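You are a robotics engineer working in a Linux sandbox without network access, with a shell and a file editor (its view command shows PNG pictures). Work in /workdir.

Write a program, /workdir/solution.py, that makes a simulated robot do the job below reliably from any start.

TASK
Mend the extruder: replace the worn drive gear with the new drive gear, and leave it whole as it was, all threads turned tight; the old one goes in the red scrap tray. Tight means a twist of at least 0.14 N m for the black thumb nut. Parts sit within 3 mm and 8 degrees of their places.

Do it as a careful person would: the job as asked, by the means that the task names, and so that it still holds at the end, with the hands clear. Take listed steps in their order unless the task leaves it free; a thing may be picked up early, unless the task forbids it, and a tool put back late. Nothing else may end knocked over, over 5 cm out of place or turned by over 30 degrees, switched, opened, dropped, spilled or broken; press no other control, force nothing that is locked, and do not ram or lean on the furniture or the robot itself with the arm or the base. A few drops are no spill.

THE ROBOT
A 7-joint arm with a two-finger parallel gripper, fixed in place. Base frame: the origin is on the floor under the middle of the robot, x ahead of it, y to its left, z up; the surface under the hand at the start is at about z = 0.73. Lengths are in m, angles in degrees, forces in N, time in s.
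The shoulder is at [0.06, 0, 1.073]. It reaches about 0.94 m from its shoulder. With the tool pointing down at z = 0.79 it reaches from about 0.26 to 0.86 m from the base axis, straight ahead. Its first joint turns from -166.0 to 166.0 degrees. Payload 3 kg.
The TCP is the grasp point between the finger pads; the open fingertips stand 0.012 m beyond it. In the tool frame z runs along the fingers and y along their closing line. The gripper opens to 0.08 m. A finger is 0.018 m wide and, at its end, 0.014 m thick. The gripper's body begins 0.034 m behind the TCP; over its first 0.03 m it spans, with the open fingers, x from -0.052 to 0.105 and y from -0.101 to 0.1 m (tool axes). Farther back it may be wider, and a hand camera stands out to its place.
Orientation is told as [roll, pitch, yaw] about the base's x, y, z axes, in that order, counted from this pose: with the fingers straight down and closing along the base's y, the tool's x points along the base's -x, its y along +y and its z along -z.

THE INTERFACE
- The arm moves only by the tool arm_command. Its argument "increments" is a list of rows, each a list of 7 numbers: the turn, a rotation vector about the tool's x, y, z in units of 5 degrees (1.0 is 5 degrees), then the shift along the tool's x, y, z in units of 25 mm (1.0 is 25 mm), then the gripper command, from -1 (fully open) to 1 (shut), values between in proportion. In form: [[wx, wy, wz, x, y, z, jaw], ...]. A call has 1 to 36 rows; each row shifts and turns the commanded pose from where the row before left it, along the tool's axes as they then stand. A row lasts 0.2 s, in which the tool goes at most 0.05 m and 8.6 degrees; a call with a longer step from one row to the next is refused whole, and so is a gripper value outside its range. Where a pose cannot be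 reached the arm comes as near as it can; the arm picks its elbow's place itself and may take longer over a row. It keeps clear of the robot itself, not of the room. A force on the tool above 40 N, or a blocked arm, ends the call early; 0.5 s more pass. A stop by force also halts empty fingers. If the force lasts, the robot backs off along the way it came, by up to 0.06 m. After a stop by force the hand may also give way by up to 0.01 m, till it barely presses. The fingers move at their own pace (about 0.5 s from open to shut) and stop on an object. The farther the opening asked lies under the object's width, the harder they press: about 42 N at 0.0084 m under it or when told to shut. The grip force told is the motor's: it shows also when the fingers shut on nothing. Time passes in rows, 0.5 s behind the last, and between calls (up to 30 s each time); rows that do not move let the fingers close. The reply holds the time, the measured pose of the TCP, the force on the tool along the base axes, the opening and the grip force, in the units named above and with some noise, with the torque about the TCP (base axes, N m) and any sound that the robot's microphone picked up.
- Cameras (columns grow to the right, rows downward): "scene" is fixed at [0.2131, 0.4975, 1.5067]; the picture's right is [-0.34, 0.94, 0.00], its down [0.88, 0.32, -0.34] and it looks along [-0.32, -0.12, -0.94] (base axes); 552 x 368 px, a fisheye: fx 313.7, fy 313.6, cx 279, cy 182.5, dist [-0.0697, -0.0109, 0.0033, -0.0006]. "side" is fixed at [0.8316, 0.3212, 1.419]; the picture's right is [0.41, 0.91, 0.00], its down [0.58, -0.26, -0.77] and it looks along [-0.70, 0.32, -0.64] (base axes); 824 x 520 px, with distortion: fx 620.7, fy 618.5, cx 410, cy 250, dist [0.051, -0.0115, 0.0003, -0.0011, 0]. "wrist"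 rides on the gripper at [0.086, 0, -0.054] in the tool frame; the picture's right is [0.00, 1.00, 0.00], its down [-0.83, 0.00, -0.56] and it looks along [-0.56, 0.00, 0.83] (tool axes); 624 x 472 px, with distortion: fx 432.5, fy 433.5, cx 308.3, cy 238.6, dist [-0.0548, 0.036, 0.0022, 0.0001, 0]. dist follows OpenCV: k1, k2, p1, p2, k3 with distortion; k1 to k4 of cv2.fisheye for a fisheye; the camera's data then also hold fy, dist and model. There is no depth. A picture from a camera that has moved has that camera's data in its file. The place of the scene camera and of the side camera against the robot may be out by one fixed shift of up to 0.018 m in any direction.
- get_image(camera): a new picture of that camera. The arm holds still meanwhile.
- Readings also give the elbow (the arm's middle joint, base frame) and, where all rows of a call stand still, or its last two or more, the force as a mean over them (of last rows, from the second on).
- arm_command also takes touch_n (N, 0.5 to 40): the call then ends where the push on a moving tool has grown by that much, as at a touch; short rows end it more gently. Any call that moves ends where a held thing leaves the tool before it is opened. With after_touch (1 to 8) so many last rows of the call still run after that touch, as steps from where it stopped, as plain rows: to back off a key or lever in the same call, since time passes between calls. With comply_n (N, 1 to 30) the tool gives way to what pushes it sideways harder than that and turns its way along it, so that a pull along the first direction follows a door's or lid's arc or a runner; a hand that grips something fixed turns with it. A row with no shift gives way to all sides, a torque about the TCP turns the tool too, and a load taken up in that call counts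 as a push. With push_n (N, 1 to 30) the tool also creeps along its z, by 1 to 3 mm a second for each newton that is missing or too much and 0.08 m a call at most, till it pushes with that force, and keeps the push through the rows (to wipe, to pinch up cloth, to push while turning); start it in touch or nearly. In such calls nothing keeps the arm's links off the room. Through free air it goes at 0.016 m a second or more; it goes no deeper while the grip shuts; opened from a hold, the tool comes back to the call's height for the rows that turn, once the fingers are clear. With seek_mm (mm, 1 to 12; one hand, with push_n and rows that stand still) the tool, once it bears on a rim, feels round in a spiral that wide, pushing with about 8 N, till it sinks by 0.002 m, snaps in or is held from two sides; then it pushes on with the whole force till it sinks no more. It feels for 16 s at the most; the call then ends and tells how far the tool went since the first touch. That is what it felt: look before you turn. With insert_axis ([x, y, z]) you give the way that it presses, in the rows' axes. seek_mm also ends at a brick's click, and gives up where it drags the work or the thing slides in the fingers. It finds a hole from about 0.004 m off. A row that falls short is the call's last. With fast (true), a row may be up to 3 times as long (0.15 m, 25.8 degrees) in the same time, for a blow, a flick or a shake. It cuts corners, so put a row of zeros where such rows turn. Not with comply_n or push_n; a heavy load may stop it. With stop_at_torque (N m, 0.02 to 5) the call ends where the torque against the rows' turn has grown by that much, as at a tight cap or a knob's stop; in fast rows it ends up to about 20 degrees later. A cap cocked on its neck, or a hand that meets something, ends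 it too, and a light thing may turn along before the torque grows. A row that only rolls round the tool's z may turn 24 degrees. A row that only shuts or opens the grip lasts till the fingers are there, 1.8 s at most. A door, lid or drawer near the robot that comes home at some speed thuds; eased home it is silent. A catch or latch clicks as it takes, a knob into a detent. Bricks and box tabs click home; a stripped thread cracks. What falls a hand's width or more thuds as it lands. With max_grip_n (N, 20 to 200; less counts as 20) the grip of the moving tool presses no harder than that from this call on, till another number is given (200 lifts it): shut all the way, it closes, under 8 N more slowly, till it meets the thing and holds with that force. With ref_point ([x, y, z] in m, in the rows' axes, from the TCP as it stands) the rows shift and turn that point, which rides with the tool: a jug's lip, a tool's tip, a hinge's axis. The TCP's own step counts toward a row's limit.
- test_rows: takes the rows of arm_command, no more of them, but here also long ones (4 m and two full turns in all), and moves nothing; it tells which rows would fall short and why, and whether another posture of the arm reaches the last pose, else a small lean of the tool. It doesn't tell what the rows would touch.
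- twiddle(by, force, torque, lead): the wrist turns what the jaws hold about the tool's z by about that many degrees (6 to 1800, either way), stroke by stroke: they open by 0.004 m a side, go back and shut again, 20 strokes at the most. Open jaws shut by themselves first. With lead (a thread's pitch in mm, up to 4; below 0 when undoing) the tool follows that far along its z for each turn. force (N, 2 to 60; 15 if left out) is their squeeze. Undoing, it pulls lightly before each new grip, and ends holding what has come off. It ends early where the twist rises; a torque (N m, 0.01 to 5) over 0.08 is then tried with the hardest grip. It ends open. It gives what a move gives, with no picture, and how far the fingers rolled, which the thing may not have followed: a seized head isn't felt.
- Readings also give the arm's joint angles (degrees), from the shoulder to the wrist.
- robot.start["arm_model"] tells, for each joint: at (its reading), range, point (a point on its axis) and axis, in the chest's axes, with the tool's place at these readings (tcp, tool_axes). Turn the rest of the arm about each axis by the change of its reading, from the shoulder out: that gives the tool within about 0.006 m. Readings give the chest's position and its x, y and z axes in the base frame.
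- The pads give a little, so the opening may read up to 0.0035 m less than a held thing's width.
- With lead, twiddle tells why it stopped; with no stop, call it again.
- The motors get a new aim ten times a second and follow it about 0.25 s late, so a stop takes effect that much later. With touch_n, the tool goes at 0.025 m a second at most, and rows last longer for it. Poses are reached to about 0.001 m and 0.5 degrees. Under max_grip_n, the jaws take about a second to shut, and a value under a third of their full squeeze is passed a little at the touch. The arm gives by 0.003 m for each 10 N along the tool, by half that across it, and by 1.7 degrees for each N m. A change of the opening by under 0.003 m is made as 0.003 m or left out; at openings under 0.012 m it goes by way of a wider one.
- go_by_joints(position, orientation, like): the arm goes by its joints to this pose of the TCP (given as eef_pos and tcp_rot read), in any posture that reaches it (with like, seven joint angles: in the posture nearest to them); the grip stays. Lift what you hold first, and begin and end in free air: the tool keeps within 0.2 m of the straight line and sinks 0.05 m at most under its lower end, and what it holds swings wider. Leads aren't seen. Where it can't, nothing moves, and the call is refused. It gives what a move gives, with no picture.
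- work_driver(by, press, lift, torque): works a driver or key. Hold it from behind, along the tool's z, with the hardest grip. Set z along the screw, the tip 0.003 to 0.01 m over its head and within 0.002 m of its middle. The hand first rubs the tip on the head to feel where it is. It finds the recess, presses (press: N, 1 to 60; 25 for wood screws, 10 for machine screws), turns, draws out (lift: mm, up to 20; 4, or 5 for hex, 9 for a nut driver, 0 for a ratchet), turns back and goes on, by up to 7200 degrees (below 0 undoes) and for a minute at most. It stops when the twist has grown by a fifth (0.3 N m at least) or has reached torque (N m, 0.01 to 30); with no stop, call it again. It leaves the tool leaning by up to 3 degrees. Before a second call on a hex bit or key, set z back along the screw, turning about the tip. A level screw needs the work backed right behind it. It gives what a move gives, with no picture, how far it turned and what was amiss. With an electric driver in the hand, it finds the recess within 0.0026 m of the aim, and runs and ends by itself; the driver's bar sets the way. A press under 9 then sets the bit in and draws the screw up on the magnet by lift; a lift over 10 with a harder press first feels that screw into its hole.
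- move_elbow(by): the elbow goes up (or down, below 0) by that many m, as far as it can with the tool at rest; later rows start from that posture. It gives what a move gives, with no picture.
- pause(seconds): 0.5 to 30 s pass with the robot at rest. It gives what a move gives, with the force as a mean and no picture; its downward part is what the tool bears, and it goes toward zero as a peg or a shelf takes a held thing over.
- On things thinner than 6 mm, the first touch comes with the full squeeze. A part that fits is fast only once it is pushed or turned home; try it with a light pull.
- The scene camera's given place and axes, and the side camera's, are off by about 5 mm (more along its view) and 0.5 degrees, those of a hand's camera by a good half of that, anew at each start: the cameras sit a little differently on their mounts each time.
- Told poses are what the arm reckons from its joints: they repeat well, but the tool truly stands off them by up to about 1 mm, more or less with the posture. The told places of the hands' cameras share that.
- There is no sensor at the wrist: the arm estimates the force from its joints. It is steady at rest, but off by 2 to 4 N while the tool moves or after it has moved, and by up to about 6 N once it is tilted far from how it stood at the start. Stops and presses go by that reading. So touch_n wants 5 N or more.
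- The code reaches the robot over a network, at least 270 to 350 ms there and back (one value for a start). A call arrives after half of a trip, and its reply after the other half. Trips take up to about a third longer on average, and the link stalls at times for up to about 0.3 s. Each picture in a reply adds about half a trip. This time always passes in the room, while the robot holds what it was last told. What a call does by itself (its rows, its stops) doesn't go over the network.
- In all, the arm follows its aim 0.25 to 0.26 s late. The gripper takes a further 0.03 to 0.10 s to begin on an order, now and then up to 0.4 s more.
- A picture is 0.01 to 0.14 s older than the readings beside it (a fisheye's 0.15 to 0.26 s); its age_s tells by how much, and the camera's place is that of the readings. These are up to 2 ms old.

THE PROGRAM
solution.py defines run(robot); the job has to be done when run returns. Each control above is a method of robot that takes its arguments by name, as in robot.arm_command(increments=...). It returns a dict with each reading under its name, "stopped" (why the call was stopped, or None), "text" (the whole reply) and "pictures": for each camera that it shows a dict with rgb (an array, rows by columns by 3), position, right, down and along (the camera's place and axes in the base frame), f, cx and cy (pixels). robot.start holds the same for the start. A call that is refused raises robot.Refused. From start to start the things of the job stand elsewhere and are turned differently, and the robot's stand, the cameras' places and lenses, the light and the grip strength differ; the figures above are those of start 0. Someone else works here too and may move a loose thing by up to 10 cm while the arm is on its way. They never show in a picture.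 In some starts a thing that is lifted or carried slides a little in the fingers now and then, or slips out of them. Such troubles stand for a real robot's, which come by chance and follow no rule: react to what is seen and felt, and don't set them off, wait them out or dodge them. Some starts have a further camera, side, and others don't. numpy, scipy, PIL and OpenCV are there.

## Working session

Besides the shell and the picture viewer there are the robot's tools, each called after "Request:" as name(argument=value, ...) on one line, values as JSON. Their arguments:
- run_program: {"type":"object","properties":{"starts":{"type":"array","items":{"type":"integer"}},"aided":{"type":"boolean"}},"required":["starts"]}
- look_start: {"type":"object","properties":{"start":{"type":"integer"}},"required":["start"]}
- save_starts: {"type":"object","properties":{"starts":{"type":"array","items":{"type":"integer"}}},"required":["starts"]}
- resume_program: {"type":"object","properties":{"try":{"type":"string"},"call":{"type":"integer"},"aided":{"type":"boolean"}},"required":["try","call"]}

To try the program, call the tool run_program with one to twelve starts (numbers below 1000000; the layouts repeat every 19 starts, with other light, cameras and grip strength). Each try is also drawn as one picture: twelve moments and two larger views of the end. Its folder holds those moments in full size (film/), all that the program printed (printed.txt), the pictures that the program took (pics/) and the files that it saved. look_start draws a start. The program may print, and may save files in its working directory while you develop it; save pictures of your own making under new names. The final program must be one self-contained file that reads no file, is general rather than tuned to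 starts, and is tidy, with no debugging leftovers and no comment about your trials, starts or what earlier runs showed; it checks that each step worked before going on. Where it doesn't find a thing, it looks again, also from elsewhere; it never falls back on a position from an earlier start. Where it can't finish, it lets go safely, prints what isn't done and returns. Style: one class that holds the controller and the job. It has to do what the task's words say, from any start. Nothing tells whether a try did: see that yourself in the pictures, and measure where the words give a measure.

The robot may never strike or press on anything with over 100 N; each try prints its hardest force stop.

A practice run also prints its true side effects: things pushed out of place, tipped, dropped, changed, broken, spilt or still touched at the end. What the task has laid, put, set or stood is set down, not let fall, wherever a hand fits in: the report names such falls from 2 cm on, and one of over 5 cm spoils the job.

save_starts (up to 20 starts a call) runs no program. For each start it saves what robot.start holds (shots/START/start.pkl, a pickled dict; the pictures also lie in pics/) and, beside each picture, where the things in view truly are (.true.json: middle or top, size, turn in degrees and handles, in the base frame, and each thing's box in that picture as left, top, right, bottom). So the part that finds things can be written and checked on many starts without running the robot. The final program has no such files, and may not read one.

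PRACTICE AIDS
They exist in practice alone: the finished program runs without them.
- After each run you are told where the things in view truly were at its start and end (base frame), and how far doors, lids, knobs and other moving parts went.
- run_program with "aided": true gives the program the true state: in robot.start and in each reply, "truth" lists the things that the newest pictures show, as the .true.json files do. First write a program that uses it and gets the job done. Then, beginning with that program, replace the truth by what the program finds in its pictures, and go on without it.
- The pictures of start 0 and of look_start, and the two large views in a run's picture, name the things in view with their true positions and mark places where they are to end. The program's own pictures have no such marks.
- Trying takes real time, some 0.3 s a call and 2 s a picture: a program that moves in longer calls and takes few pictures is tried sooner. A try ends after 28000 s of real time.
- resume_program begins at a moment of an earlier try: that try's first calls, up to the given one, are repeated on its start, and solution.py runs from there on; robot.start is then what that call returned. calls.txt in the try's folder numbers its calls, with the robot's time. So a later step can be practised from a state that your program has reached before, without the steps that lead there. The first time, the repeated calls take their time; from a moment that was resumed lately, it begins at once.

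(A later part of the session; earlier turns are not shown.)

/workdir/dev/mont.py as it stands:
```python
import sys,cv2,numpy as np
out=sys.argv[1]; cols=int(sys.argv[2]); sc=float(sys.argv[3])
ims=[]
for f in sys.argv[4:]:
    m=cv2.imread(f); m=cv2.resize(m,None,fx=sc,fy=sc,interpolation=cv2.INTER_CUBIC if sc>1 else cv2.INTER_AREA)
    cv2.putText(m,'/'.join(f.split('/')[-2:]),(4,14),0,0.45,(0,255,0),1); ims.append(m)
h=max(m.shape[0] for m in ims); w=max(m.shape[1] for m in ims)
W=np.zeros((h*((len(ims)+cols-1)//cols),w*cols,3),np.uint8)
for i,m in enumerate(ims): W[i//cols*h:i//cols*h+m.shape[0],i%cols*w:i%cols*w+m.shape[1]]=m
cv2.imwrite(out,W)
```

View /workdir/dev/a.png

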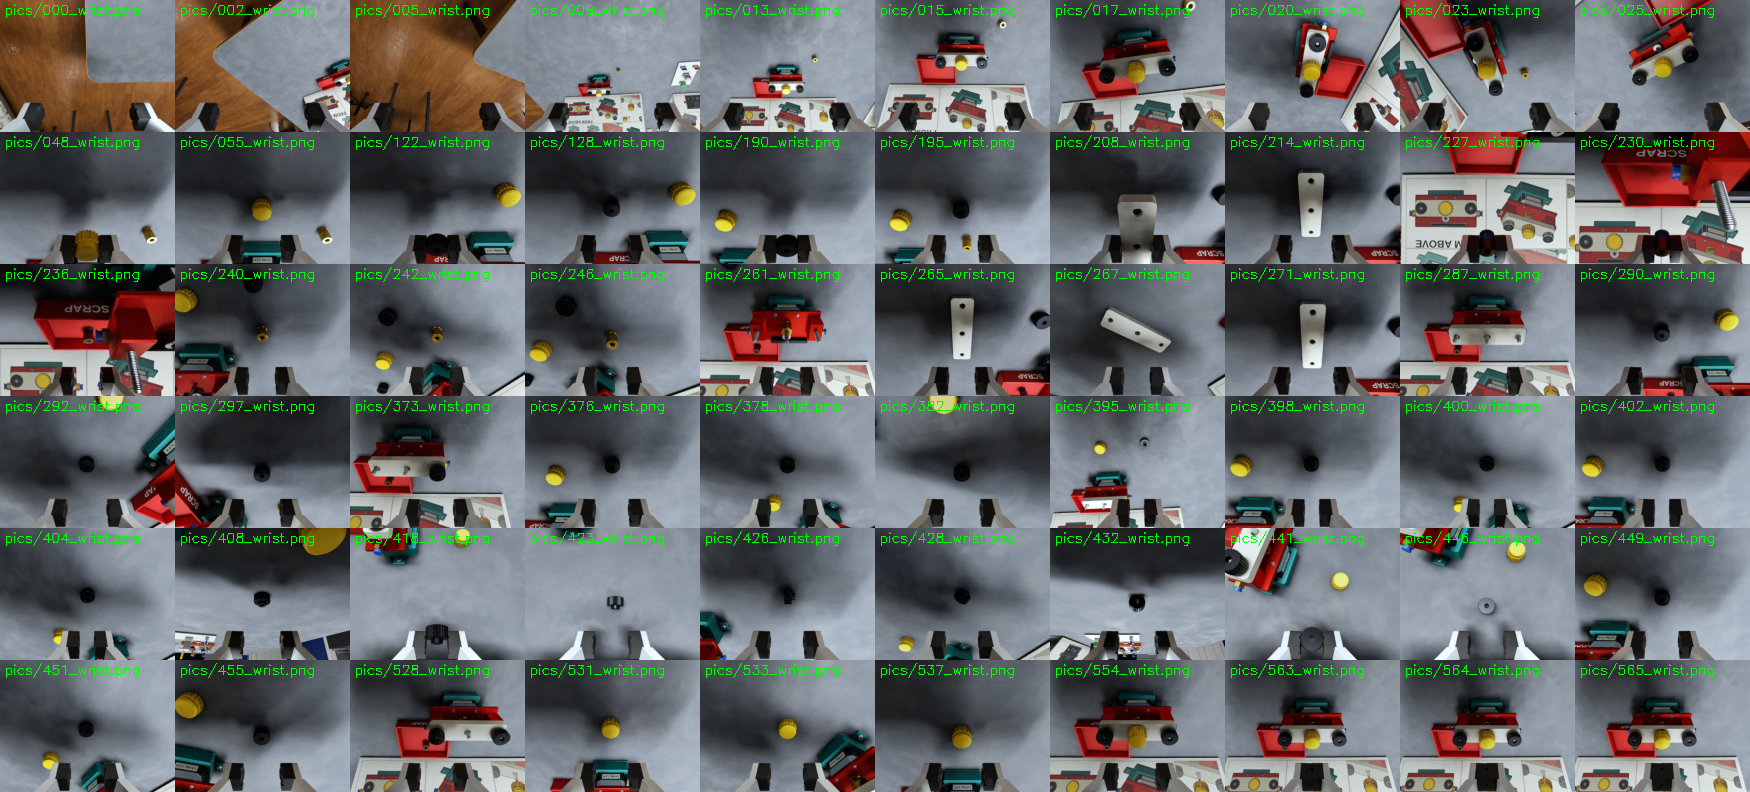

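View /workdir/dev/b.png

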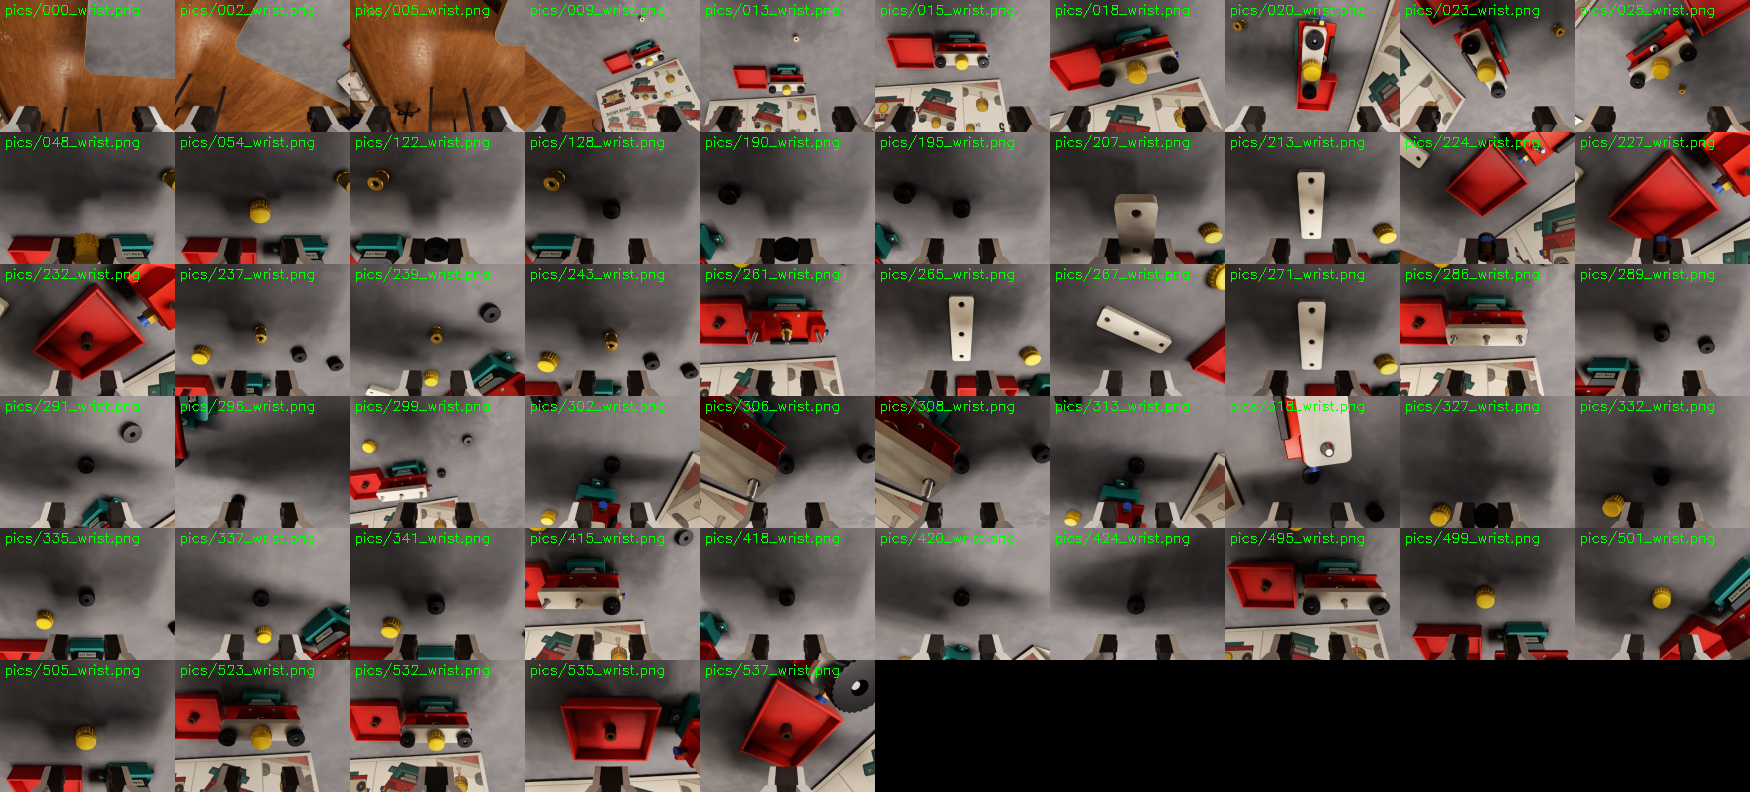

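View /workdir/dev/c.png

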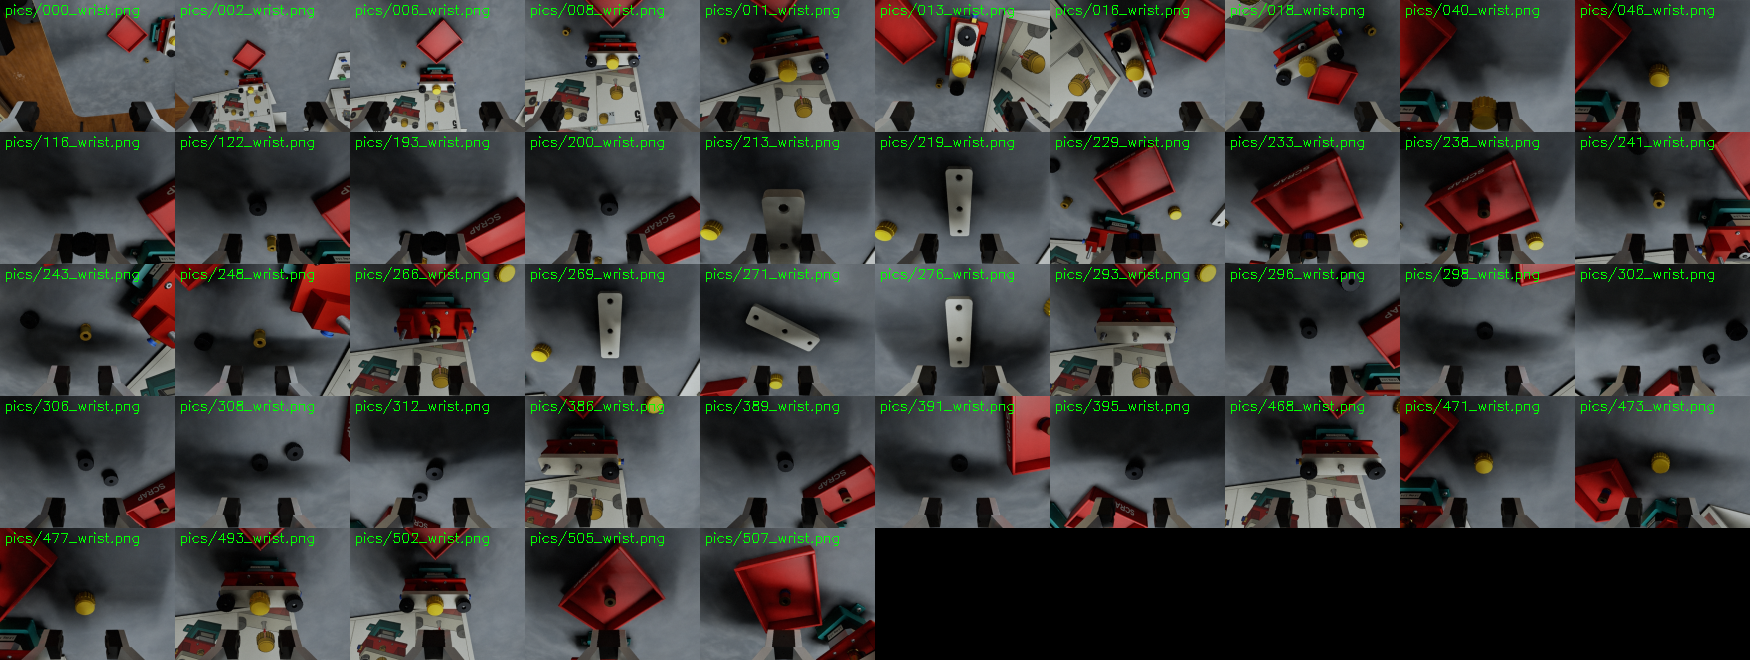

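```bash
cd /workdir && grep -v -E "s (arm_command|get_image)$" runs/072_start2041/calls.txt | head -30; echo; sed -n 340,362p runs/072_start2041/calls.txt; python dev/mont.py dev/d.png 10 0.28 runs/060_start2028/pics/*_wrist.png; sed -n 900,1512p solution.py
```

```text
340 640.1 s arm_command
341 641.4 s arm_command
342 642.7 s arm_command
343 644.5 s arm_command
344 645.8 s arm_command
345 649.4 s arm_command
346 649.9 s get_image
347 651.6 s arm_command
348 653.4 s arm_command
349 653.7 s get_image
350 656.7 s arm_command
351 657.1 s get_image
352 660.3 s arm_command
353 660.7 s get_image
354 663.6 s arm_command
355 664.0 s get_image
356 665.9 s arm_command
357 671.8 s arm_command
358 672.9 s arm_command
359 673.2 s get_image
360 674.9 s arm_command
361 676.0 s arm_command
362 677.0 s arm_command
        if fit([view], found, others, (0.0003, 0.0003, 0.003, lean, lean, lean), 2) < part.sure:
            part.state = 'lost'
            return None
        part.R, part.t, part.state = found.R, found.t, 'on'
        return found.t[2] - self.at(*part.seat)[2]

    def view_from(self, point, yaw):
        """Brings the hand as near to an upright pose as it can go."""
        inward = turn(azimuth(point) + 180)[:, 0]
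        self.go_to_any(pose(point + inward * back, yaw + swing)
                       for back in np.arange(0, 0.3, 0.03) for swing in (0, 20, -20, 45, -45))

    def sight(self, thing, place):
        """How much of a thing the camera would see from a pose."""
        view = SimpleNamespace(eye=place.p + place.R @ self.camera)
        return unhidden(view, thing.cloud[::5] @ thing.R.T + thing.t, self.others(thing)).mean()

    def inspect(self, thing):
        """Looks at a thing from two sides and finds how it lies; it counts as lost unless it is seen there."""
        views, swings = [], sorted(range(-180, 180, 20), key=abs)
        offsets = 0.08 * UP, 0.13 * UP, 0.18 * UP, turn(azimuth(thing.t)) @ [-0.05, 0, 0.2]
        for _ in range(2):
            under = np.r_[waist(thing)[:2], self.frame.t[2]]
            places = [pose(under + offset, self.yaw(90 + swing)) for offset in offsets for swing in swings]
            sights = [self.sight(thing, place) for place in places]
            self.go_to_any(place for place, sight in zip(places, sights) if sight >= 0.85 * max(sights))
            views.append(self.look())
            swings = [swing for swing in swings if 55 < abs(wrap(self.yaw(90 + swing) - self.here.yaw)) < 125]
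        others = self.others(thing)
        views.sort(key=lambda view: -round(edges(view, [thing], others).share, 1))
        score, found = identify(views, thing, others, np.r_[waist(thing)[:2], underside(thing)], 40)
        if thing is self.cover:
            middle = waist(found) + lengthwise(views, found, others)
            if distance(middle, waist(found)) > 0.003:
                again = identify(views, thing, others, np.r_[middle[:2], underside(thing)], 40)
                score, found = again if again[0] > score else (score, found)
        thing.state = 'loose' if score > thing.sure - 0.02 else 'lost'
        if thing.state == 'loose':
            thing.R, thing.t = found.R, found.t

    def tour(self):
        """Points and yaws from which to see all round the extruder, the nearest first."""
        return [(self.at(x, y, z), self.yaw(yaw)) for x, y, z, yaw in (
            (0, -0.04, 0.21, 90), (0, 0, 0.19, 0), (0, 0, 0.19, 180), (0, -0.17, 0.25, 90), (0, 0, 0.15, 245),
            (0.18, -0.06, 0.24, 90), (-0.18, -0.06, 0.24, 90), (0.15, -0.22, 0.25, 90), (-0.15, -0.22, 0.25, 90),
            (0.12, 0.03, 0.2, 30), (-0.12, 0.03, 0.2, 150), (0.3, -0.1, 0.25, 90), (-0.3, -0.1, 0.25, 90),
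            (0.3, 0, 0.28, 90), (-0.3, 0, 0.28, 90), (0.45, -0.15, 0.28, 90), (-0.45, -0.15, 0.28, 90))]

    def glance(self, point, yaw, thing):
        self.view_from(point, yaw)
        view = self.look()
        self.chart(view)
        if thing.state == 'lost':
            self.discover(view, thing)

    def search(self, thing):
        """Looks for a lost thing where it last was, on its stud, round about and on the extruder."""
        last = waist(thing)
        stops = [(np.r_[last[:2], self.frame.t[2] + 0.18], azimuth(last))] * bool(thing.t.any()) + self.tour()
        looks = [partial(self.glance, point, yaw) for point, yaw in stops]
        if thing is not self.tray and thing.t.any():
            near = distance(last[:2], self.frame.t[:2]) < 0.07
            looks[6:6] = [partial(self.discover_on_extruder, yaw) for yaw in (90, 160, 20)]
            if not any(other.state == 'on' and (other.seat == thing.seat).all() for other in self.things):
                looks.insert(0 if near else 4, self.check_stud)
        for look in looks:
            look(thing)
            if thing.state == 'loose':
                self.inspect(thing)
            if thing.state != 'lost':
                return
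        raise RuntimeError(f'the {thing.name} is nowhere to be seen')

    def locate(self, thing):
        if thing.state == 'lost':
            self.search(thing)

    # ------------------------------------------------------------ finding the extruder

    def spot_extruder(self, view):
        """Tries the extruder's shape on every yellow patch of the knob's size."""
        best = SURE, None, None
        for pixel, _, area in blobs(ndimage.binary_opening(hues(view.soft)['yellow'], iterations=2), 40):
            knob = unproject(view, pixel, BENCH + STUD_TOP)
            if not 0.011 < np.sqrt(area) * distance(knob, view.eye) / view.focus[0] < 0.04:
                continue
            self.frame.t, scores = knob - UP * STUD_TOP, {}
            for yaw in range(0, 360, 6):
                self.frame.R = turn(yaw)
                found = edges(view, self.assemble(), step=6)
                scores[yaw] = match(view, found, 7)[1] * (found.share > 0.55)
            self.frame.R = turn(max(scores, key=scores.get))
            score = refine([view], self.assemble(), [], SLIDING, 7)
            if score > best[0] and max(scores.values()) > 0:
                best = score, self.frame.R, self.frame.t
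        if best[1] is not None:
            self.frame.R, self.frame.t = best[1:]
        return best[1] is not None

    def find_extruder(self):
        """Sweeps the bench with the camera and confirms what it finds from in front."""
        start, height = azimuth(self.p), self.p[2]
        for radius, z in ((0.45, height), (0.52, BENCH + 0.3)):
            for swing in (0, -30, 30, -60, 60, -90, 90):
                self.swing_to(orbit(np.clip(start + swing, -110, 100), radius, z, -8))
                first = self.picture()
                if not self.spot_extruder(first):
                    continue
                front = self.at(0, -0.15, 0.27)
                self.swing_to(pose(orbit(azimuth(front), 0.45, front[2]).p, self.yaw(90)))
                self.move(pose(front, self.yaw(90)))
                second = self.picture()
                if refine([second], self.assemble(), [], SLIDING, 25) > SURE:
                    return [second, first]
        raise RuntimeError('the extruder is nowhere to be seen')

    def feel_knob(self):
        """How high above its expected place the shut fingertips meet the knob."""
        self.jaws(0.)
        if not self.travel(pose(self.at(0, 0, KNOB_TOUCH + 0.02), self.yaw(180))):
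            raise RuntimeError('the hand does not get to the feed knob')
        return self.touch_down(self.at(0, 0, KNOB_TOUCH - 0.014)[2]) - self.at(0, 0, KNOB_TOUCH)[2]

    def survey(self):
        """Measures the extruder's pose along with the camera's seat, maps the bench and finds the loose things."""
        views = self.find_extruder()
        steps = (np.arange(CELLS) - CELLS // 2) * CELL
        self.cells = self.frame.t + np.stack(np.meshgrid(steps, steps, [0], indexing='ij'), -1)[:, :, 0]
        self.move(pose(self.at(0, -0.03, 0.22), self.yaw(90)))
        views.append(self.picture())
        for swing, z in ((0, 0.15), (-70, 0.155), (80, 0.155), (160, 0.16)):
            self.move(pose(self.at(0, 0, z), azimuth(self.frame.t) + swing))
            views.append(self.picture())
        if refine(views[2:], self.assemble(), [], (0.02, 0.02, 0.003, 0, 0, 0.2), 30, self.fix) < SURE:
            raise RuntimeError('the extruder does not look as it should')
        height = self.feel_knob()
        self.shift(UP * 0.02)
        if abs(height) > 0.011:
            raise RuntimeError('the feed knob is not felt where it is seen')
        self.frame.t[2] = self.cells[..., 2] = self.frame.t[2] + height
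        refine(views[2:], self.assemble(), [], SLIDING, 10, self.fix)
        for view in views:
            remount(view, self.fix)
            self.chart(view)
        for thing in (self.tray, self.new):
            thing.R = self.frame.R
            for view in views:
                if thing.state == 'lost':
                    self.discover(view, thing)
            self.locate(thing)
            self.chart(views[0])

    # ------------------------------------------------------------ taking and setting down

    def holds(self):
        """Whether the part is still in the jaws; if it is not, it counts as lost."""
        if self.slipped:
            part = self.held
            self.others()
            self.held, part.state, part.fallen = None, 'lost', True
            self.jaws(self.width + 0.011)
            self.move(backed_off(self.here, 0.03), 0.01)
        return self.held is not None

    def grasp(self, part, grip):
        """Comes in along the fingers from nearby and shuts them on a part."""
        if not self.settle(backed_off(grip, 0.024)):
            return False
        if not any(self.move(grip, step, touch_n=8) for step in (0.005, 0.002)) and distance(self.p, grip.p) > 0.003:
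            self.shunned.append(grip)
            self.move(backed_off(grip), 0.01)
            return False
        self.jaws(0.)
        offset = (part.t - self.p) @ self.R
        offset[1] -= (waist(part) - self.p) @ self.R[:, 1]
        square = abs(self.width - part.width) < 0.003 and abs(part.R[:, 2] @ self.R[:, 1]) < 0.3
        part.grip = SimpleNamespace(R=self.R.T @ part.R, t=offset, least=min(part.least, grip.span - 0.004),
                                    tilt=wrap(tilt(part, grip.yaw) - grip.pitch) if square else 90.)
        self.held, part.state = part, 'held'
        return self.holds()

    def release(self, state):
        """Opens the jaws and draws back; gives the part."""
        part = self.held
        self.others()
        self.jaws(self.width + 0.011)
        self.held, part.state, part.fallen = None, state, False
        self.move(backed_off(self.here), 0.01)
        return part

    def take_off(self, part):
        """Takes a part off its stud or shaft."""
        self.jaws(part.width + 0.011)
        grip = grip_pose(part, azimuth(part.t) - 70 if part.kind == 'nut' else self.yaw(part.across))
        above = pose([*grip.p[:2], self.at(0, 0, 0.125)[2]], grip.yaw)
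        if not (self.travel(above) and self.grasp(part, grip)):
            self.holds()
            self.check_stud(part)
            return False
        if part.kind == 'nut' and not self.unscrew(part):
            return False
        clear = grip.p[2] - underside(part) + self.at(0, 0, STUD_TOP + 0.012)[2]
        if not self.rise_to(clear, 0.004) and self.holds():
            self.release('on')
            self.check_stud(part)
        return self.holds()

    def plan_grip(self, part):
        """A pose and an opening for taking a loose part: squarely if there is room, so as to leave it upright."""
        upright = part.round and abs(part.R[2, 2]) > 0.99
        liked = bearing(part.R) + part.across * upright

        def cost(grip):
            then, rest = setting_pitch(part, wrap(tilt(part, grip.yaw) - grip.pitch))
            righting = 0 if part is self.worn else abs(rest) + 0.3 * abs(then)
            return righting + 0.4 * abs(grip.pitch) + 0.02 * abs(wrap(grip.yaw - liked))

        def grips(step, asides):
            places = [grip_pose(part, liked + yaw, pitch, aside) for aside in asides for yaw in range(0, 360, step)
                      for pitch in PITCHES if abs(pitch) <= 20 or not aside]
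            return sorted((place for place in places if reachable(backed_off(place))),
                          key=cost if step == square else lambda grip: abs(grip.pitch))

        square, anywhere = 10 if upright else 180, np.array([0, 1, -1]) * (0.005 if part.round else 0.03)
        tries = [(square, (0.,), 0.0135, 0.005), (square, anywhere, 0.0065, 0.001)]
        tries += [(15, anywhere, 0.005, 0.001)] * (part.round and not upright)
        points, best = self.round_about(part), (-0.003, None, None)
        for step, asides, gap, enough in tries:
            grip = self.roomiest(grips(step, asides), points, enough, lambda place: hand_boxes(place.span + gap))
            if grip and grip.room >= enough:
                return grip, grip.span + gap
            if grip and grip.room > best[0]:
                best = grip.room, grip, grip.span + gap
        return best[1:]

    def ways_out(self, part):
        """Shifts of a part, first those that are short and free and leave room to grip it."""
        points, cloud = self.round_about(part), surface(part)
        low = KDTree(points[points[:, 2] < cloud[:, 2].max() + 0.02, :2])

        def promise(way):
            moved = posed(part, part.R, part.t + way)
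            grips = (grip_pose(moved, bearing(part.R) + yaw) for yaw in range(0, 360, 30 if part.round else 180))
            room = max(clearance(points, grip, hand_boxes(grip.span + 0.007)) for grip in grips)
            gap = min(low.query((cloud + share * way)[:, :2])[0].min() for share in np.linspace(0.3, 1, 5))
            return min(room, 0.01) + 10 * min(gap, 0.004) - 0.05 * distance(way, 0)

        lengths = (0.025, 0.045, 0.07) if underside(part) < self.frame.t[2] + 0.02 else (0.013, 0.022)
        ways = (length * turn(bearing(part.R) + yaw)[:, 1] for yaw in range(0, 360, 18) for length in lengths)
        return sorted(ways, key=promise, reverse=True)

    def plan_drag(self, part):
        """A pose with the shut fingertips on a part, and a shift all along which the hand has room."""
        points, top = self.round_about(part), np.r_[waist(part)[:2], surface(part)[:, 2].max()]
        places = (pose(top - tool_axes(yaw, pitch) @ (TIP * [-np.sign(pitch), 0, 1]), yaw, pitch)
                  for pitch in PITCHES for yaw in self.yaw(np.arange(0, 360, 15)))
        places = [place for place in filter(self.usable, places) if clearance(points, place, hand_boxes(0.)) > 0]
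        for way in self.ways_out(part)[:10]:
            swept = np.vstack([points - share * way for share in np.linspace(0, 1, 8)])
            place = self.roomiest(places, swept, 0.004, lambda _: hand_boxes(0.))
            if place and place.room > 0:
                return place, way
        raise RuntimeError(f'the hand cannot get at the {part.name}')

    def drag(self, part):
        """Draws a part towards more room with the shut fingertips resting lightly on its top."""
        place, way = self.plan_drag(part)
        self.jaws(0.)
        if self.travel(backed_off(place)) and self.move(backed_off(place, 0.006), 0.005, touch_n=10):
< truncated lines 294-330 >
...out of this picture to be tracked.
            if distance(lengthwise([view], before, self.others(part)), 0) > 0.003:
                return False
        if part.state != 'loose':
            self.shunned.append(grip)
            return False
        if distance(waist(before), waist(part)) > 0.004 or angle_between(before.R, part.R) > 8:
            return False
        yaw = grip.yaw + wrap(bearing(part.R) - bearing(before.R))
        if not self.grasp(part, grip_pose(part, yaw, grip.pitch, grip.aside)):
            return False
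        self.move(backed_off(grip), 0.012)
        return self.holds()

    def putting_pose(self, place, yaw, pitch):
        """The pose at which the held part, or else a fingertip, touches a surface at this place."""
        part, R = self.held, tool_axes(yaw, pitch)
        carried = posed(part, R @ part.grip.R, R @ part.grip.t)
        return pose(place - np.r_[waist(carried)[:2], min(underside(carried), -tip_depth(pitch))], yaw, pitch)

    def lay_flat(self):
        """Leans a part that is held on edge to the roomier side and lets it down on its face."""
        points, boxes = self.obstacles(), hand_boxes(self.width + 0.02)
        leaning = {lean: SimpleNamespace(p=self.p, R=self.R @ turn(0, 0, lean)) for lean in (25, -25)}
        best = max(leaning, key=lambda lean: clearance(points, leaning[lean], boxes))
        self.send([[best / 5, 0, 0, 0, 0, 0]] * 5)
        self.jaws(self.width + 0.02)
        self.send([[0, 0, 0, 0, 0, -0.005]] * 6)

    def put(self, goal, rest, attempt):
        """Sets the held part down by touch, unless it meets something too early, and sees how it lies."""
        self.shift(goal.p + UP * 0.012 - self.aim[0], 0.005, touch_n=10)
        if not self.holds() or distance(self.p[:2], goal.p[:2]) > 0.004:
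            return
        # An early touch that comes again and again means that the part has slid down in the jaws.
        if self.touch_down(goal.p[2] - 0.003) > goal.p[2] + 0.008 + 0.004 * attempt:
            self.rise_to(goal.p[2] + HOVER)
            self.holds()
        elif self.holds():
            if self.held is self.cover and on_edge(self.cover.R):
                self.lay_flat()
                rest = 0
            part = self.release('loose')
            lying = rested(part, turn(goal.yaw, rest) if rest else turn(bearing(part.R)), self.floor(waist(part)))
            part.R, part.t = lying.R, lying.t
            self.look()

    def plan_park(self, pitch, rest, taken):
        """A pose for setting the held part down where there is room for the grip that is to follow."""
        part, points = self.held, self.obstacles()
        boxes = hand_boxes(part.width + 0.014)
        low = np.vstack([points[points[:, 2] < BENCH + 0.06], *taken])
        room = 0.07 if rest else 0.045 + part.cloud[:, 0].max()
        spots = [self.at(x, y, 0) for x in np.arange(-0.28, 0.29, 0.02) for y in np.arange(-0.26, -0.05, 0.02)]
        edge = self.cells[~self.bench][::3, :2]
        spots = [spot for spot in spots if distance(edge, spot[:2]).min() > 0.035]
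        spots.sort(key=lambda spot: distance(spot, self.frame.t) - 10 * min(distance(low[:, :2], spot[:2]).min(), room))

        def free(place, enough):
            return self.usable(place) and clearance(points, place, boxes) > enough

        for enough, leans in ((0.01, (min(PITCHES), max(PITCHES)) if rest else (0,)), (0.002, ())):
            for spot in spots[:200]:
                sideways = azimuth(spot) + np.array([90, 70, 110, -70, -90, 50, 130])
                for yaw in sideways if rest or abs(pitch) > 25 else self.yaw(np.array([90, 120, 60, 150, 30])):
                    place = self.putting_pose(spot, yaw, pitch)
                    further = [pose(spot + 0.016 * UP, yaw + 180 * (rest * lean < 0), lean) for lean in leans]
                    if free(place, enough) and (not further or any(free(grip, enough) for grip in further)):
                        return place
        raise RuntimeError(f'there is no free spot for the {part.name}')

    def park(self):
        """Sets the held part down on a free spot of the bench, as upright as the wrist allows."""
        part, taken = self.held, []
        pitch, rest = setting_pitch(part, part.grip.tilt)
        for attempt in range(6):
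            goal = self.plan_park(pitch * (abs(pitch) > 3), rest, taken)
            arrived = self.travel(pose(goal.p + UP * HOVER, goal.yaw, goal.pitch))
            if not self.holds():
                return
            view = self.look()
            marks = unproject(view, np.argwhere(self.strange(view))[:, ::-1], self.frame.t[2])
            free = attempt > 2 or (distance(marks[:, :2], goal.p[:2]) < 0.025).sum() < 300
            if arrived and free and clearance(self.obstacles(), goal, hand_boxes(part.width + 0.014)) > 0.001:
                self.put(goal, rest, attempt)
            if not self.held:
                return
            taken.append(goal.p[None])
        raise RuntimeError(f'the {part.name} could not be set down')

    def plan_scrap(self):
        """The pose that sets the held gear on the tray's floor or, if the hand doesn't fit in, the least above it."""
        yaws = self.yaw(90 + np.array(sorted(range(-180, 180, 15), key=abs)))
        points = self.obstacles()
        points = points[points[:, 2] > self.frame.t[2] + 0.006]
        for above in np.arange(0, 0.03, 0.004):
            spots = [self.tray.t + self.tray.R @ [x, y, TRAY[-1].high + above]
                     for x in (0, 0.015, -0.015, 0.03, -0.03) for y in (0, 0.015, -0.015)]
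            places = (self.putting_pose(spot, yaw, pitch) for pitch in PITCHES[:6] for spot in spots for yaw in yaws)
            goal = self.roomiest(places, points, 0.006, lambda _: hand_boxes(self.width + 0.011))
            if goal and goal.room > 0.0015:
                return goal
        raise RuntimeError('the hand cannot get at the scrap tray')

    def scrap(self):
        """Sets the held gear down in the tray, after making sure on the way that the tray is still there."""
        for attempt in range(6):
            self.locate(self.tray)
            if not self.holds():
                return
            goal, before = self.plan_scrap(), self.tray.t
            for height in (0.11, HOVER):
                arrived = self.travel(pose(goal.p + UP * height, goal.yaw, goal.pitch))
                if not self.holds():
                    return
                self.look()
                if self.tray.state == 'lost' or distance(before, self.tray.t) > 0.004:
                    break
            else:
                if arrived:
                    self.put(goal, 90 * round(self.worn.grip.tilt / 90), attempt)
                if not self.held:
                    return
        raise RuntimeError('the hand does not get into the scrap tray')

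    # ------------------------------------------------------------ fitting

    def comes_free(self):
        """Pulls lightly; a nut that is off its thread follows."""
        before = self.p[2]
        self.send([[0, 0, 0, 0, 0, -0.001]] * 4)
        if self.p[2] - before > 0.0022:
            return True
        self.send([[0, 0, 0, 0, 0, 0.002]] * 2)
        return False

    def regrip(self, nut, grip, angle):
        """Opens, rolls back above the nut and takes it again."""
        self.jaws(nut.width + 0.012)
        self.send([[0, 0, 0, 0, 0, -0.009]] * 2 + [[0, 0, -angle / 10, 0, 0, 0]] * 10)
        self.move(grip, 0.006)
        self.jaws(0.)
        return self.holds()

    def unscrew(self, nut):
        """Turns the held nut till it is off its thread."""
        self.jaws(0., max_grip_n=200)
        grip = grip_pose(nut, self.here.yaw)
        left = self.at(*nut.seat)[2] + THREAD - nut.t[2]
        for _ in range(16):
            self.roll(-STROKE)
            left -= LEAD * STROKE / 360
            if left < 0.0003 and self.comes_free():
                return self.holds()
            grip.p[2] += LEAD * STROKE / 360 * (left > 0)
            if not self.regrip(nut, grip, -STROKE):
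                return False
        self.release('on')
        raise RuntimeError(f'the {nut.name} does not come off')

    def screw(self, nut):
        """Starts the held nut on its thread and turns it down till two strokes in a row meet a firm twist."""
        self.roll(STROKE)
        if self.comes_free() or not self.holds():
            return False
        tight = grip_pose(self.seated(nut), self.here.yaw + STROKE)
        grip, left, firm = pose(tight.p, tight.yaw), THREAD, 0
        for _ in range(24):
            left -= LEAD * STROKE / 360
            grip.p = tight.p + UP * max(left, 0)
            if not self.regrip(nut, grip, STROKE):
                return False
            if left < 0.0003:
                firm = 0 if self.roll(STROKE / 3, stop_at_torque=TIGHT, max_grip_n=45) else firm + 1
            # The twist is read coarsely, so each stroke is carried through, with the pads slipping on a tight nut.
            self.roll(self.here.yaw - grip.yaw + STROKE, max_grip_n=45)
            if firm == 2:
                return True
        self.release('on')
        raise RuntimeError(f'the {nut.name} does not get tight')

    def mounting_yaw(self, part):
        """The hand's yaw for putting a held part on: so that it is turned as it was, where the fingers have room."""
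        if part.kind == 'nut':
            return azimuth(self.at(*part.seat)) + 170
        as_it_was = heading(part.grip.R[:, 0] * [-1, -1, 1])
        keep = part is self.cover or part is self.knob and abs(wrap(as_it_was - part.across)) < 45
        return self.yaw(as_it_was if keep else part.across)

    def mount(self):
        """Puts the held part on its stud or shaft, or sets it down to be taken better; tells whether it is home."""
        part = self.held
        if abs(part.grip.tilt) > 3 or abs(part.grip.t[0]) > 0.003:
            self.park()
            return False
        yaw = self.mounting_yaw(part)
        home = pose(self.at(*part.seat) - tool_axes(yaw) @ part.grip.t, yaw)
        rests = home.p[2] + (THREAD if part.kind == 'nut' else 0)
        above = pose(home.p + UP * (STUD_TOP + 0.012 - part.seat[2]), yaw)
        if not (self.travel(above) and self.settle(above)):
            if self.holds():
                self.park()
            return False
        self.touch_down(rests - 0.002)
        if self.holds() and (self.p[2] > rests + 0.0015 or part is self.knob):
            self.send([np.zeros(6)] * 3, push_n=28 if part is self.knob else 6, seek_mm=4)
            self.aim = self.p, self.R
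        if not self.holds():
            return False
        if self.p[2] > rests + 0.0075 or part.kind == 'nut' and not self.screw(part):
            if self.holds() and self.rise_to(above.p[2], 0.005) and self.holds():
                self.park()
            return False
        self.release('on')
        return self.is_home(part)

    def is_home(self, part):
        """Checks by eye that a part is down on its seat; the knob is felt as well, and pressed if it stands high."""
        height = self.check_stud(part)
        if part is self.knob and height is not None:
            for _ in range(2):
                height = self.feel_knob()
                if height < 0.001:
                    break
                self.send([np.zeros(6)] * 15, push_n=30)
                self.aim = self.p, self.R
                self.shift(UP * 0.02)
            self.rise_to(self.at(0, 0, 0.135)[2])
        return height is not None and height < 0.002

    # ------------------------------------------------------------ the job

    def take(self, part):
        """Gets a part into the jaws from wherever it is; tells whether that worked."""
        self.locate(part)
        return self.pick_up(part) if part.state == 'loose' else self.take_off(part)

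    def remove(self, part):
        for _ in range(8):
            if self.take(part):
                self.park()
            self.locate(part)
            if part.state == 'loose' and underside(part) < self.frame.t[2] + 0.01:
                return
        raise RuntimeError(f'the {part.name} could not be taken off')

    def discard(self, part):
        """Lays a part in the tray; one that has fallen in is set down afresh if the hand gets at it."""
        for attempt in range(9):
            self.locate(self.tray)
            self.locate(part)
            if part.state == 'loose' and self.in_tray(waist(part)):
                if not (part.fallen and attempt < 5 and self.plan_grip(part)[0]):
                    return
            if self.take(part):
                self.scrap()
        raise RuntimeError(f'the {part.name} could not be put in the tray')

    def check(self):
        """Takes a last look at the whole extruder and at the worn gear."""
        self.view_from(self.at(0, -0.02, 0.16), self.yaw(90))
        whole = [posed(body, body.R, body.t) for body in self.assemble()]
        if refine([self.look()], whole, [], SLIDING, 3) < SURE:
            raise RuntimeError('the extruder does not look whole')
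        if self.worn.state == 'loose':
            self.inspect(self.worn)
        self.discard(self.worn)

    def install(self, part):
        for _ in range(16):
            self.locate(part)
            if part.state == 'on':
                self.remove(part)
            if self.pick_up(part) and self.mount():
                return
        raise RuntimeError(f'the {part.name} could not be put on')

    def withdraw(self):
        """Leaves nothing in the hand and the hand clear of the work."""
        if self.held and self.holds():
            try:
                self.park()
            except RuntimeError:
                self.touch_down(self.frame.t[2])
                self.release('loose')
        self.rise_to(max(self.p[2], BENCH + 0.2))
        if self.cells is not None:
            self.view_from(self.at(0, -0.1, 0.24), self.yaw(90))

    def run(self):
        outer_first, inner_first = [self.knob, *self.nuts, self.cover], [self.new, self.cover, *self.nuts, self.knob]
        steps = [('find the extruder, the new gear and the tray', self.survey, ())]
        steps += [(f'take off the {part.name}', self.remove, (part,)) for part in outer_first]
        steps += [('put the worn gear in the scrap tray', self.discard, (self.worn,))]
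        steps += [(f'put on the {part.name}', self.install, (part,)) for part in inner_first]
        steps += [('check the work', self.check, ())]
        try:
            while steps:
                steps[0][1](*steps[0][2])
                steps.pop(0)
            print('The extruder is mended and the worn gear is in the scrap tray.')
        except (RuntimeError, self.robot.Refused) as trouble:
            print(f'Stopped, as {trouble}. Not done: ' + '; '.join(step[0] for step in steps) + '.')
        self.withdraw()


def run(robot):
    ExtruderRepair(robot).run()
```

```bash
cd /workdir && cat runs/061_start2030/printed.txt | head -40; cat runs/061_start2030/solution.py | head -40; head -3 runs/061_start2030/calls.txt; tail -3 runs/061_start2030/calls.txt; echo; sed -n 15,42p runs/072_start2039/calls.txt | tr '\n' ';'; echo; sed -n 418,457p runs/072_start2039/calls.txt | tr '\n' ';'; echo; sed -n 404,443p runs/060_start2030/calls.txt | tr '\n' ';'; echo;  sed -n 404,443p runs/072_start2040/calls.txt | tr '\n' ';'
```

```text
The extruder is mended and the worn gear is in the scrap tray.
time 832 calls 435 pictures 41 cpu 14
"""Replaces the extruder's worn drive gear, guided by the wrist camera and by touch.

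Things are modelled as sets of convex solids and found by fitting their edges to pictures.
Shapes are written in mm; all else is in m and degrees. The extruder's own frame has x along
the cover, y towards the idler and z up from the bench.
"""
from functools import partial
from types import SimpleNamespace

import cv2
import numpy as np
from scipy import ndimage
from scipy.spatial import KDTree
from scipy.spatial.transform import Rotation

UP = np.array([0., 0., 1.])
DOWN = np.diag([-1., 1., -1.])


# ---------------------------------------------------------------- geometry

def turn(yaw, pitch=0., roll=0.):
    return Rotation.from_euler('xyz', [roll, pitch, yaw], degrees=True).as_matrix()


def wrap(angle):
    return (angle + 180.) % 360. - 180.


def heading(vector):
    return np.degrees(np.arctan2(vector[1], vector[0]))


def distance(a, b):
    return np.linalg.norm(np.subtract(a, b), axis=-1)


def angle_between(a, b):
    return np.degrees(Rotation.from_matrix(a.T @ b).magnitude())

1 1.8 s arm_command
2 2.2 s get_image
3 6.2 s arm_command
433 827.3 s arm_command
434 828.6 s arm_command
435 831.5 s arm_command

15 24.9 s get_image;16 26.8 s arm_command;17 29.4 s arm_command;18 30.6 s arm_command;19 34.0 s arm_command;20 35.5 s arm_command;21 36.5 s arm_command;22 39.2 s arm_command;23 40.2 s arm_command;24 41.3 s arm_command;25 42.3 s arm_command;26 43.3 s arm_command;27 45.1 s arm_command;28 46.3 s arm_command;29 48.3 s arm_command;30 52.0 s arm_command;31 53.2 s arm_command;32 53.5 s get_image;33 56.1 s arm_command;34 58.9 s arm_command;35 59.9 s arm_command;36 61.9 s arm_command;37 62.2 s get_image;38 64.0 s arm_command;39 65.4 s arm_command;40 68.6 s arm_command;41 69.7 s arm_command;42 70.7 s arm_command;
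418 777.5 s arm_command;419 777.9 s get_image;420 780.9 s arm_command;421 781.2 s get_image;422 783.0 s arm_command;423 785.6 s arm_command;424 786.7 s arm_command;425 787.0 s get_image;426 788.7 s arm_command;427 790.5 s arm_command;428 791.8 s arm_command;429 793.6 s arm_command;430 794.8 s arm_command;431 798.3 s arm_command;432 799.3 s arm_command;433 800.3 s arm_command;434 802.9 s arm_command;435 804.5 s arm_command;436 808.6 s arm_command;437 810.2 s arm_command;438 812.2 s arm_command;439 815.7 s arm_command;440 816.0 s get_image;441 817.5 s arm_command;442 820.9 s arm_command;443 821.9 s arm_command;444 825.4 s arm_command;445 826.8 s arm_command;446 828.0 s arm_command;447 829.4 s arm_command;448 832.8 s arm_command;449 833.1 s get_image;450 834.9 s arm_command;451 836.5 s arm_command;452 836.8 s get_image;453 839.8 s arm_command;454 840.1 s get_image;455 842.4 s arm_command;456 843.6 s arm_command;457 846.2 s arm_command;
404 769.3 s arm_command;405 769.6 s get_image;406 772.6 s arm_command;407 773.0 s get_image;408 774.8 s arm_command;409 777.7 s arm_command;410 778.8 s arm_command;411 779.1 s get_image;412 780.9 s arm_command;413 781.9 s arm_command;414 782.9 s arm_command;415 784.8 s arm_command;416 786.0 s arm_command;417 788.0 s arm_command;418 789.2 s arm_command;419 792.7 s arm_command;420 793.8 s arm_command;421 797.1 s arm_command;422 805.2 s arm_command;423 806.5 s arm_command;424 808.4 s arm_command;425 811.9 s arm_command;426 812.3 s get_image;427 813.8 s arm_command;428 817.3 s arm_command;429 818.3 s arm_command;430 821.6 s arm_command;431 823.0 s arm_command;432 824.3 s arm_command;433 825.6 s arm_command;434 829.1 s arm_command;435 829.5 s get_image;436 831.2 s arm_command;437 832.9 s arm_command;438 833.3 s get_image;439 836.3 s arm_command;440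 836.6 s get_image;441 839.0 s arm_command;442 840.3 s arm_command;443 842.9 s arm_command;
404 760.6 s arm_command;405 763.4 s arm_command;406 764.4 s arm_command;407 764.7 s get_image;408 766.4 s arm_command;409 767.4 s arm_command;410 768.5 s arm_command;411 770.3 s arm_command;412 771.6 s arm_command;413 773.4 s arm_command;414 774.7 s arm_command;415 778.1 s arm_command;416 779.2 s arm_command;417 780.4 s arm_command;418 781.4 s arm_command;419 784.1 s arm_command;420 785.6 s arm_command;421 788.5 s arm_command;422 789.7 s arm_command;423 791.5 s arm_command;424 795.0 s arm_command;425 795.4 s get_image;426 796.9 s arm_command;427 800.5 s arm_command;428 801.5 s arm_command;429 805.1 s arm_command;430 806.5 s arm_command;431 807.8 s arm_command;432 809.0 s arm_command;433 812.5 s arm_command;434 812.8 s get_image;435 814.6 s arm_command;436 816.3 s arm_command;437 816.6 s get_image;438 819.6 s arm_command;439 820.0 s get_image;440 822.3 s arm_command;441 823.5 s arm_command;442 826.3 s arm_command;
```

```bash
cd /workdir && sed -n 1190,1245p solution.py; grep -n "def look" -A42 solution.py; grep -n "def identify" -A45 solution.py; grep -n "^def fit" -A30 solution.py
```

```text
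    def pick_up(self, part):
        """Takes a loose part, after a last look at it."""
        self.inspect(part)
        if part.state != 'loose':
            return False
        grip, opening = self.plan_grip(part)
        if not grip:
            self.make_room(part)
            return False
        self.jaws(opening)
        before = posed(part, part.R, part.t)
        if not self.travel(backed_off(grip)):
            return False
        view = self.look()
        if part is self.cover and not part.fallen:
            # It reaches too far out of this picture to be tracked.
            if distance(lengthwise([view], before, self.others(part)), 0) > 0.003:
                return False
        if part.state != 'loose':
            self.shunned.append(grip)
            return False
        if distance(waist(before), waist(part)) > 0.004 or angle_between(before.R, part.R) > 8:
            return False
        yaw = grip.yaw + wrap(bearing(part.R) - bearing(before.R))
        if not self.grasp(part, grip_pose(part, yaw, grip.pitch, grip.aside)):
            return False
        self.move(backed_off(grip), 0.012)
        return self.holds()

    def putting_pose(self, place, yaw, pitch):
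        """The pose at which the held part, or else a fingertip, touches a surface at this place."""
        part, R = self.held, tool_axes(yaw, pitch)
        carried = posed(part, R @ part.grip.R, R @ part.grip.t)
        return pose(place - np.r_[waist(carried)[:2], min(underside(carried), -tip_depth(pitch))], yaw, pitch)

    def lay_flat(self):
        """Leans a part that is held on edge to the roomier side and lets it down on its face."""
        points, boxes = self.obstacles(), hand_boxes(self.width + 0.02)
        leaning = {lean: SimpleNamespace(p=self.p, R=self.R @ turn(0, 0, lean)) for lean in (25, -25)}
        best = max(leaning, key=lambda lean: clearance(points, leaning[lean], boxes))
        self.send([[best / 5, 0, 0, 0, 0, 0]] * 5)
        self.jaws(self.width + 0.02)
        self.send([[0, 0, 0, 0, 0, -0.005]] * 6)

    def put(self, goal, rest, attempt):
        """Sets the held part down by touch, unless it meets something too early, and sees how it lies."""
        self.shift(goal.p + UP * 0.012 - self.aim[0], 0.005, touch_n=10)
        if not self.holds() or distance(self.p[:2], goal.p[:2]) > 0.004:
            return
        # An early touch that comes again and again means that the part has slid down in the jaws.
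        if self.touch_down(goal.p[2] - 0.003) > goal.p[2] + 0.008 + 0.004 * attempt:
            self.rise_to(goal.p[2] + HOVER)
            self.holds()
        elif self.holds():
            if self.held is self.cover and on_edge(self.cover.R):
                self.lay_flat()
824:    def look(self):
825-        """Takes a picture and brings the places of the loose things up to date."""
826-        view = self.picture()
827-        for thing in self.things:
828-            if thing.state == 'loose':
829-                self.track(view, thing)
830-        for thing in self.things:
831-            if thing.state == 'lost':
832-                self.discover(view, thing)
833-        return view
834-
835-    def track(self, view, thing):
836-        """Refits a thing that is in sight, or finds it gone."""
837-        others, found = self.others(thing), posed(thing, thing.R, thing.t)
838-        if edges(view, [thing], others).share < 0.8:
839-            return
840-        score = refine([view], [found], others, sliding(thing), 8)
841-        # Glare can wash a colour out, so a very good outline is enough.
842-        if score > thing.sure + 0.07 or score > thing.sure - 0.07 and coloured([view], found, others):
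843-            thing.R, thing.t = found.R, found.t
844-        else:
845-            thing.state = 'lost'
846-
847-    def strange(self, view):
848-        """The pixels on the bench that show something and that no known thing accounts for."""
849-        known = [SimpleNamespace(shape=TRAY[:-1], R=body.R, t=body.t) if body is self.tray else bulk(body)
850-                 for body in self.others()]
851-        pixels = np.stack(np.meshgrid(*map(np.arange, view.soft.shape[1::-1])), -1)
852-        unexplained = ~silhouette(view, known, 4) & self.on_bench(unproject(view, pixels, self.frame.t[2]))
853-        if self.held:
854-            unexplained &= ~silhouette(view, [self.held], 35)
855-        marked = cv2.morphologyEx(busy(view).astype(np.uint8), cv2.MORPH_CLOSE, np.ones((7, 7))) > 0
856-        # Shadows have soft edges, things have sharp ones.
857-        marked &= ndimage.binary_dilation(busy(view, 0.07) & unexplained, iterations=8) & unexplained
858-        return ndimage.binary_opening(ndimage.binary_fill_holes(marked), iterations=2)
859-
860-    def discover(self, view, thing):
861-        """Looks for a lost thing all over the bench in a view; far from the work it has to match better."""
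862-        others = self.others(thing)
863-        marks = hues(view.soft)['red'] & ~silhouette(view, others, 3) if thing is self.tray else self.strange(view)
864-        best = thing.sure, None
865-        for pixel, size, area in blobs(marks, 60):
866-            place = self.floor(unproject(view, pixel, self.frame.t[2] + 0.01))
427:def identify(views, thing, others, place, reach):
428-    """The likeliest of all ways in which a thing may rest near a place: its score and the posed thing."""
429-    guesses = []
430-    for R in resting_turns(thing):
431-        guess = rested(thing, R, place)
432-        found = edges(views[0], [guess], others)
433-        if found.share > 0.4:
434-            shift, score = match(views[0], found, reach)
435-            middle = waist(guess)
436-            guess.t += unproject(views[0], project(views[0], middle) + shift, middle[2]) - middle
437-            guesses.append((score, guess))
438-    best, tried = (0., 0., thing), []
439-    for _, guess in sorted(guesses, key=lambda pair: -pair[0]):
440-        alike = [R for R in tried if abs(R[2, 2] - guess.R[2, 2]) < 0.01]
441-        if len(alike) < 4 and not any(thing.round and R[:, 2] @ guess.R[:, 2] > 0.9 for R in alike):
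442-            tried.append(guess.R)
443-            score = fit(views, guess, others, sliding(guess), 3 if len(views) == 1 else 8)
444-            seen = [edges(view, [guess], others) for view in views]
445-            as_before = guess.R[:, 2] @ thing.R[:, 2] > 0.9
446-            evidence = (score - CHANCE) * sum(len(found.points) for found in seen) * (1 + 0.08 * as_before)
447-            if evidence > best[0] and not overlaps(guess, others):
448-                best = evidence, score - 0.15 * (1 - max(found.share for found in seen)), guess
449-    return best[1:]
450-
451-
452-def lengthwise(views, thing, others):
453-    """The shift along its length at which a long thing matches best; a fit misses it, as the sides match anywhere."""
454-    def evidence(shift):
455-        seen = [(view, edges(view, [posed(thing, thing.R, thing.t + shift)], others)) for view in views]
456-        return sum((match(view, found, 4)[1] - CHANCE) * len(found.points) for view, found in seen)
457-
458-    return max(np.outer(np.linspace(-0.08, 0.08, 81), thing.R[:, 0]), key=evidence)
459-
460-
461-def sliding(thing):
462-    """The freedom of a thing on a level surface; the turn of an upright round one doesn't show."""
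463-    return (*SLIDING[:5], 0) if thing.round and abs(thing.R[2, 2]) > 0.99 else SLIDING
464-
465-
466-def blobs(mask, least):
467-    """The middle, the half size and the area (px) of each patch of a mask."""
468-    stats = cv2.connectedComponentsWithStats(mask.astype(np.uint8))[2][1:]
469-    return [(s[:2] + s[2:4] / 2, s[2:4].max() / 2, s[4]) for s in stats if s[4] >= least]
470-
471-
472-# ---------------------------------------------------------------- the robot
422:def fit(views, thing, others, freedom, reach):
423-    """Fits a thing to views and tells how well it matches in outline, if it does so in colour."""
424-    return refine(views, [thing], others, freedom, reach) * coloured(views, thing, others)
425-
426-
427-def identify(views, thing, others, place, reach):
428-    """The likeliest of all ways in which a thing may rest near a place: its score and the posed thing."""
429-    guesses = []
430-    for R in resting_turns(thing):
431-        guess = rested(thing, R, place)
432-        found = edges(views[0], [guess], others)
433-        if found.share > 0.4:
434-            shift, score = match(views[0], found, reach)
435-            middle = waist(guess)
436-            guess.t += unproject(views[0], project(views[0], middle) + shift, middle[2]) - middle
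437-            guesses.append((score, guess))
438-    best, tried = (0., 0., thing), []
439-    for _, guess in sorted(guesses, key=lambda pair: -pair[0]):
440-        alike = [R for R in tried if abs(R[2, 2] - guess.R[2, 2]) < 0.01]
441-        if len(alike) < 4 and not any(thing.round and R[:, 2] @ guess.R[:, 2] > 0.9 for R in alike):
442-            tried.append(guess.R)
443-            score = fit(views, guess, others, sliding(guess), 3 if len(views) == 1 else 8)
444-            seen = [edges(view, [guess], others) for view in views]
445-            as_before = guess.R[:, 2] @ thing.R[:, 2] > 0.9
446-            evidence = (score - CHANCE) * sum(len(found.points) for found in seen) * (1 + 0.08 * as_before)
447-            if evidence > best[0] and not overlaps(guess, others):
448-                best = evidence, score - 0.15 * (1 - max(found.share for found in seen)), guess
449-    return best[1:]
450-
451-
452-def lengthwise(views, thing, others):
```

```bash
cd /workdir && cat > solution.py <<'EOF'
def run(robot):
    s = robot.start
    print(s['time'], s['eef_pos'], s['tcp_rot'], s['gripper_width'], s['ft_force'])
    for t in s.get('truth', []):
        if any(k in str(t.get('name')) for k in ('knob', 'extruder', 'gear')):
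            print({k: v for k, v in t.items() if k != 'box'})
EOF
```

```text
(no output)
```

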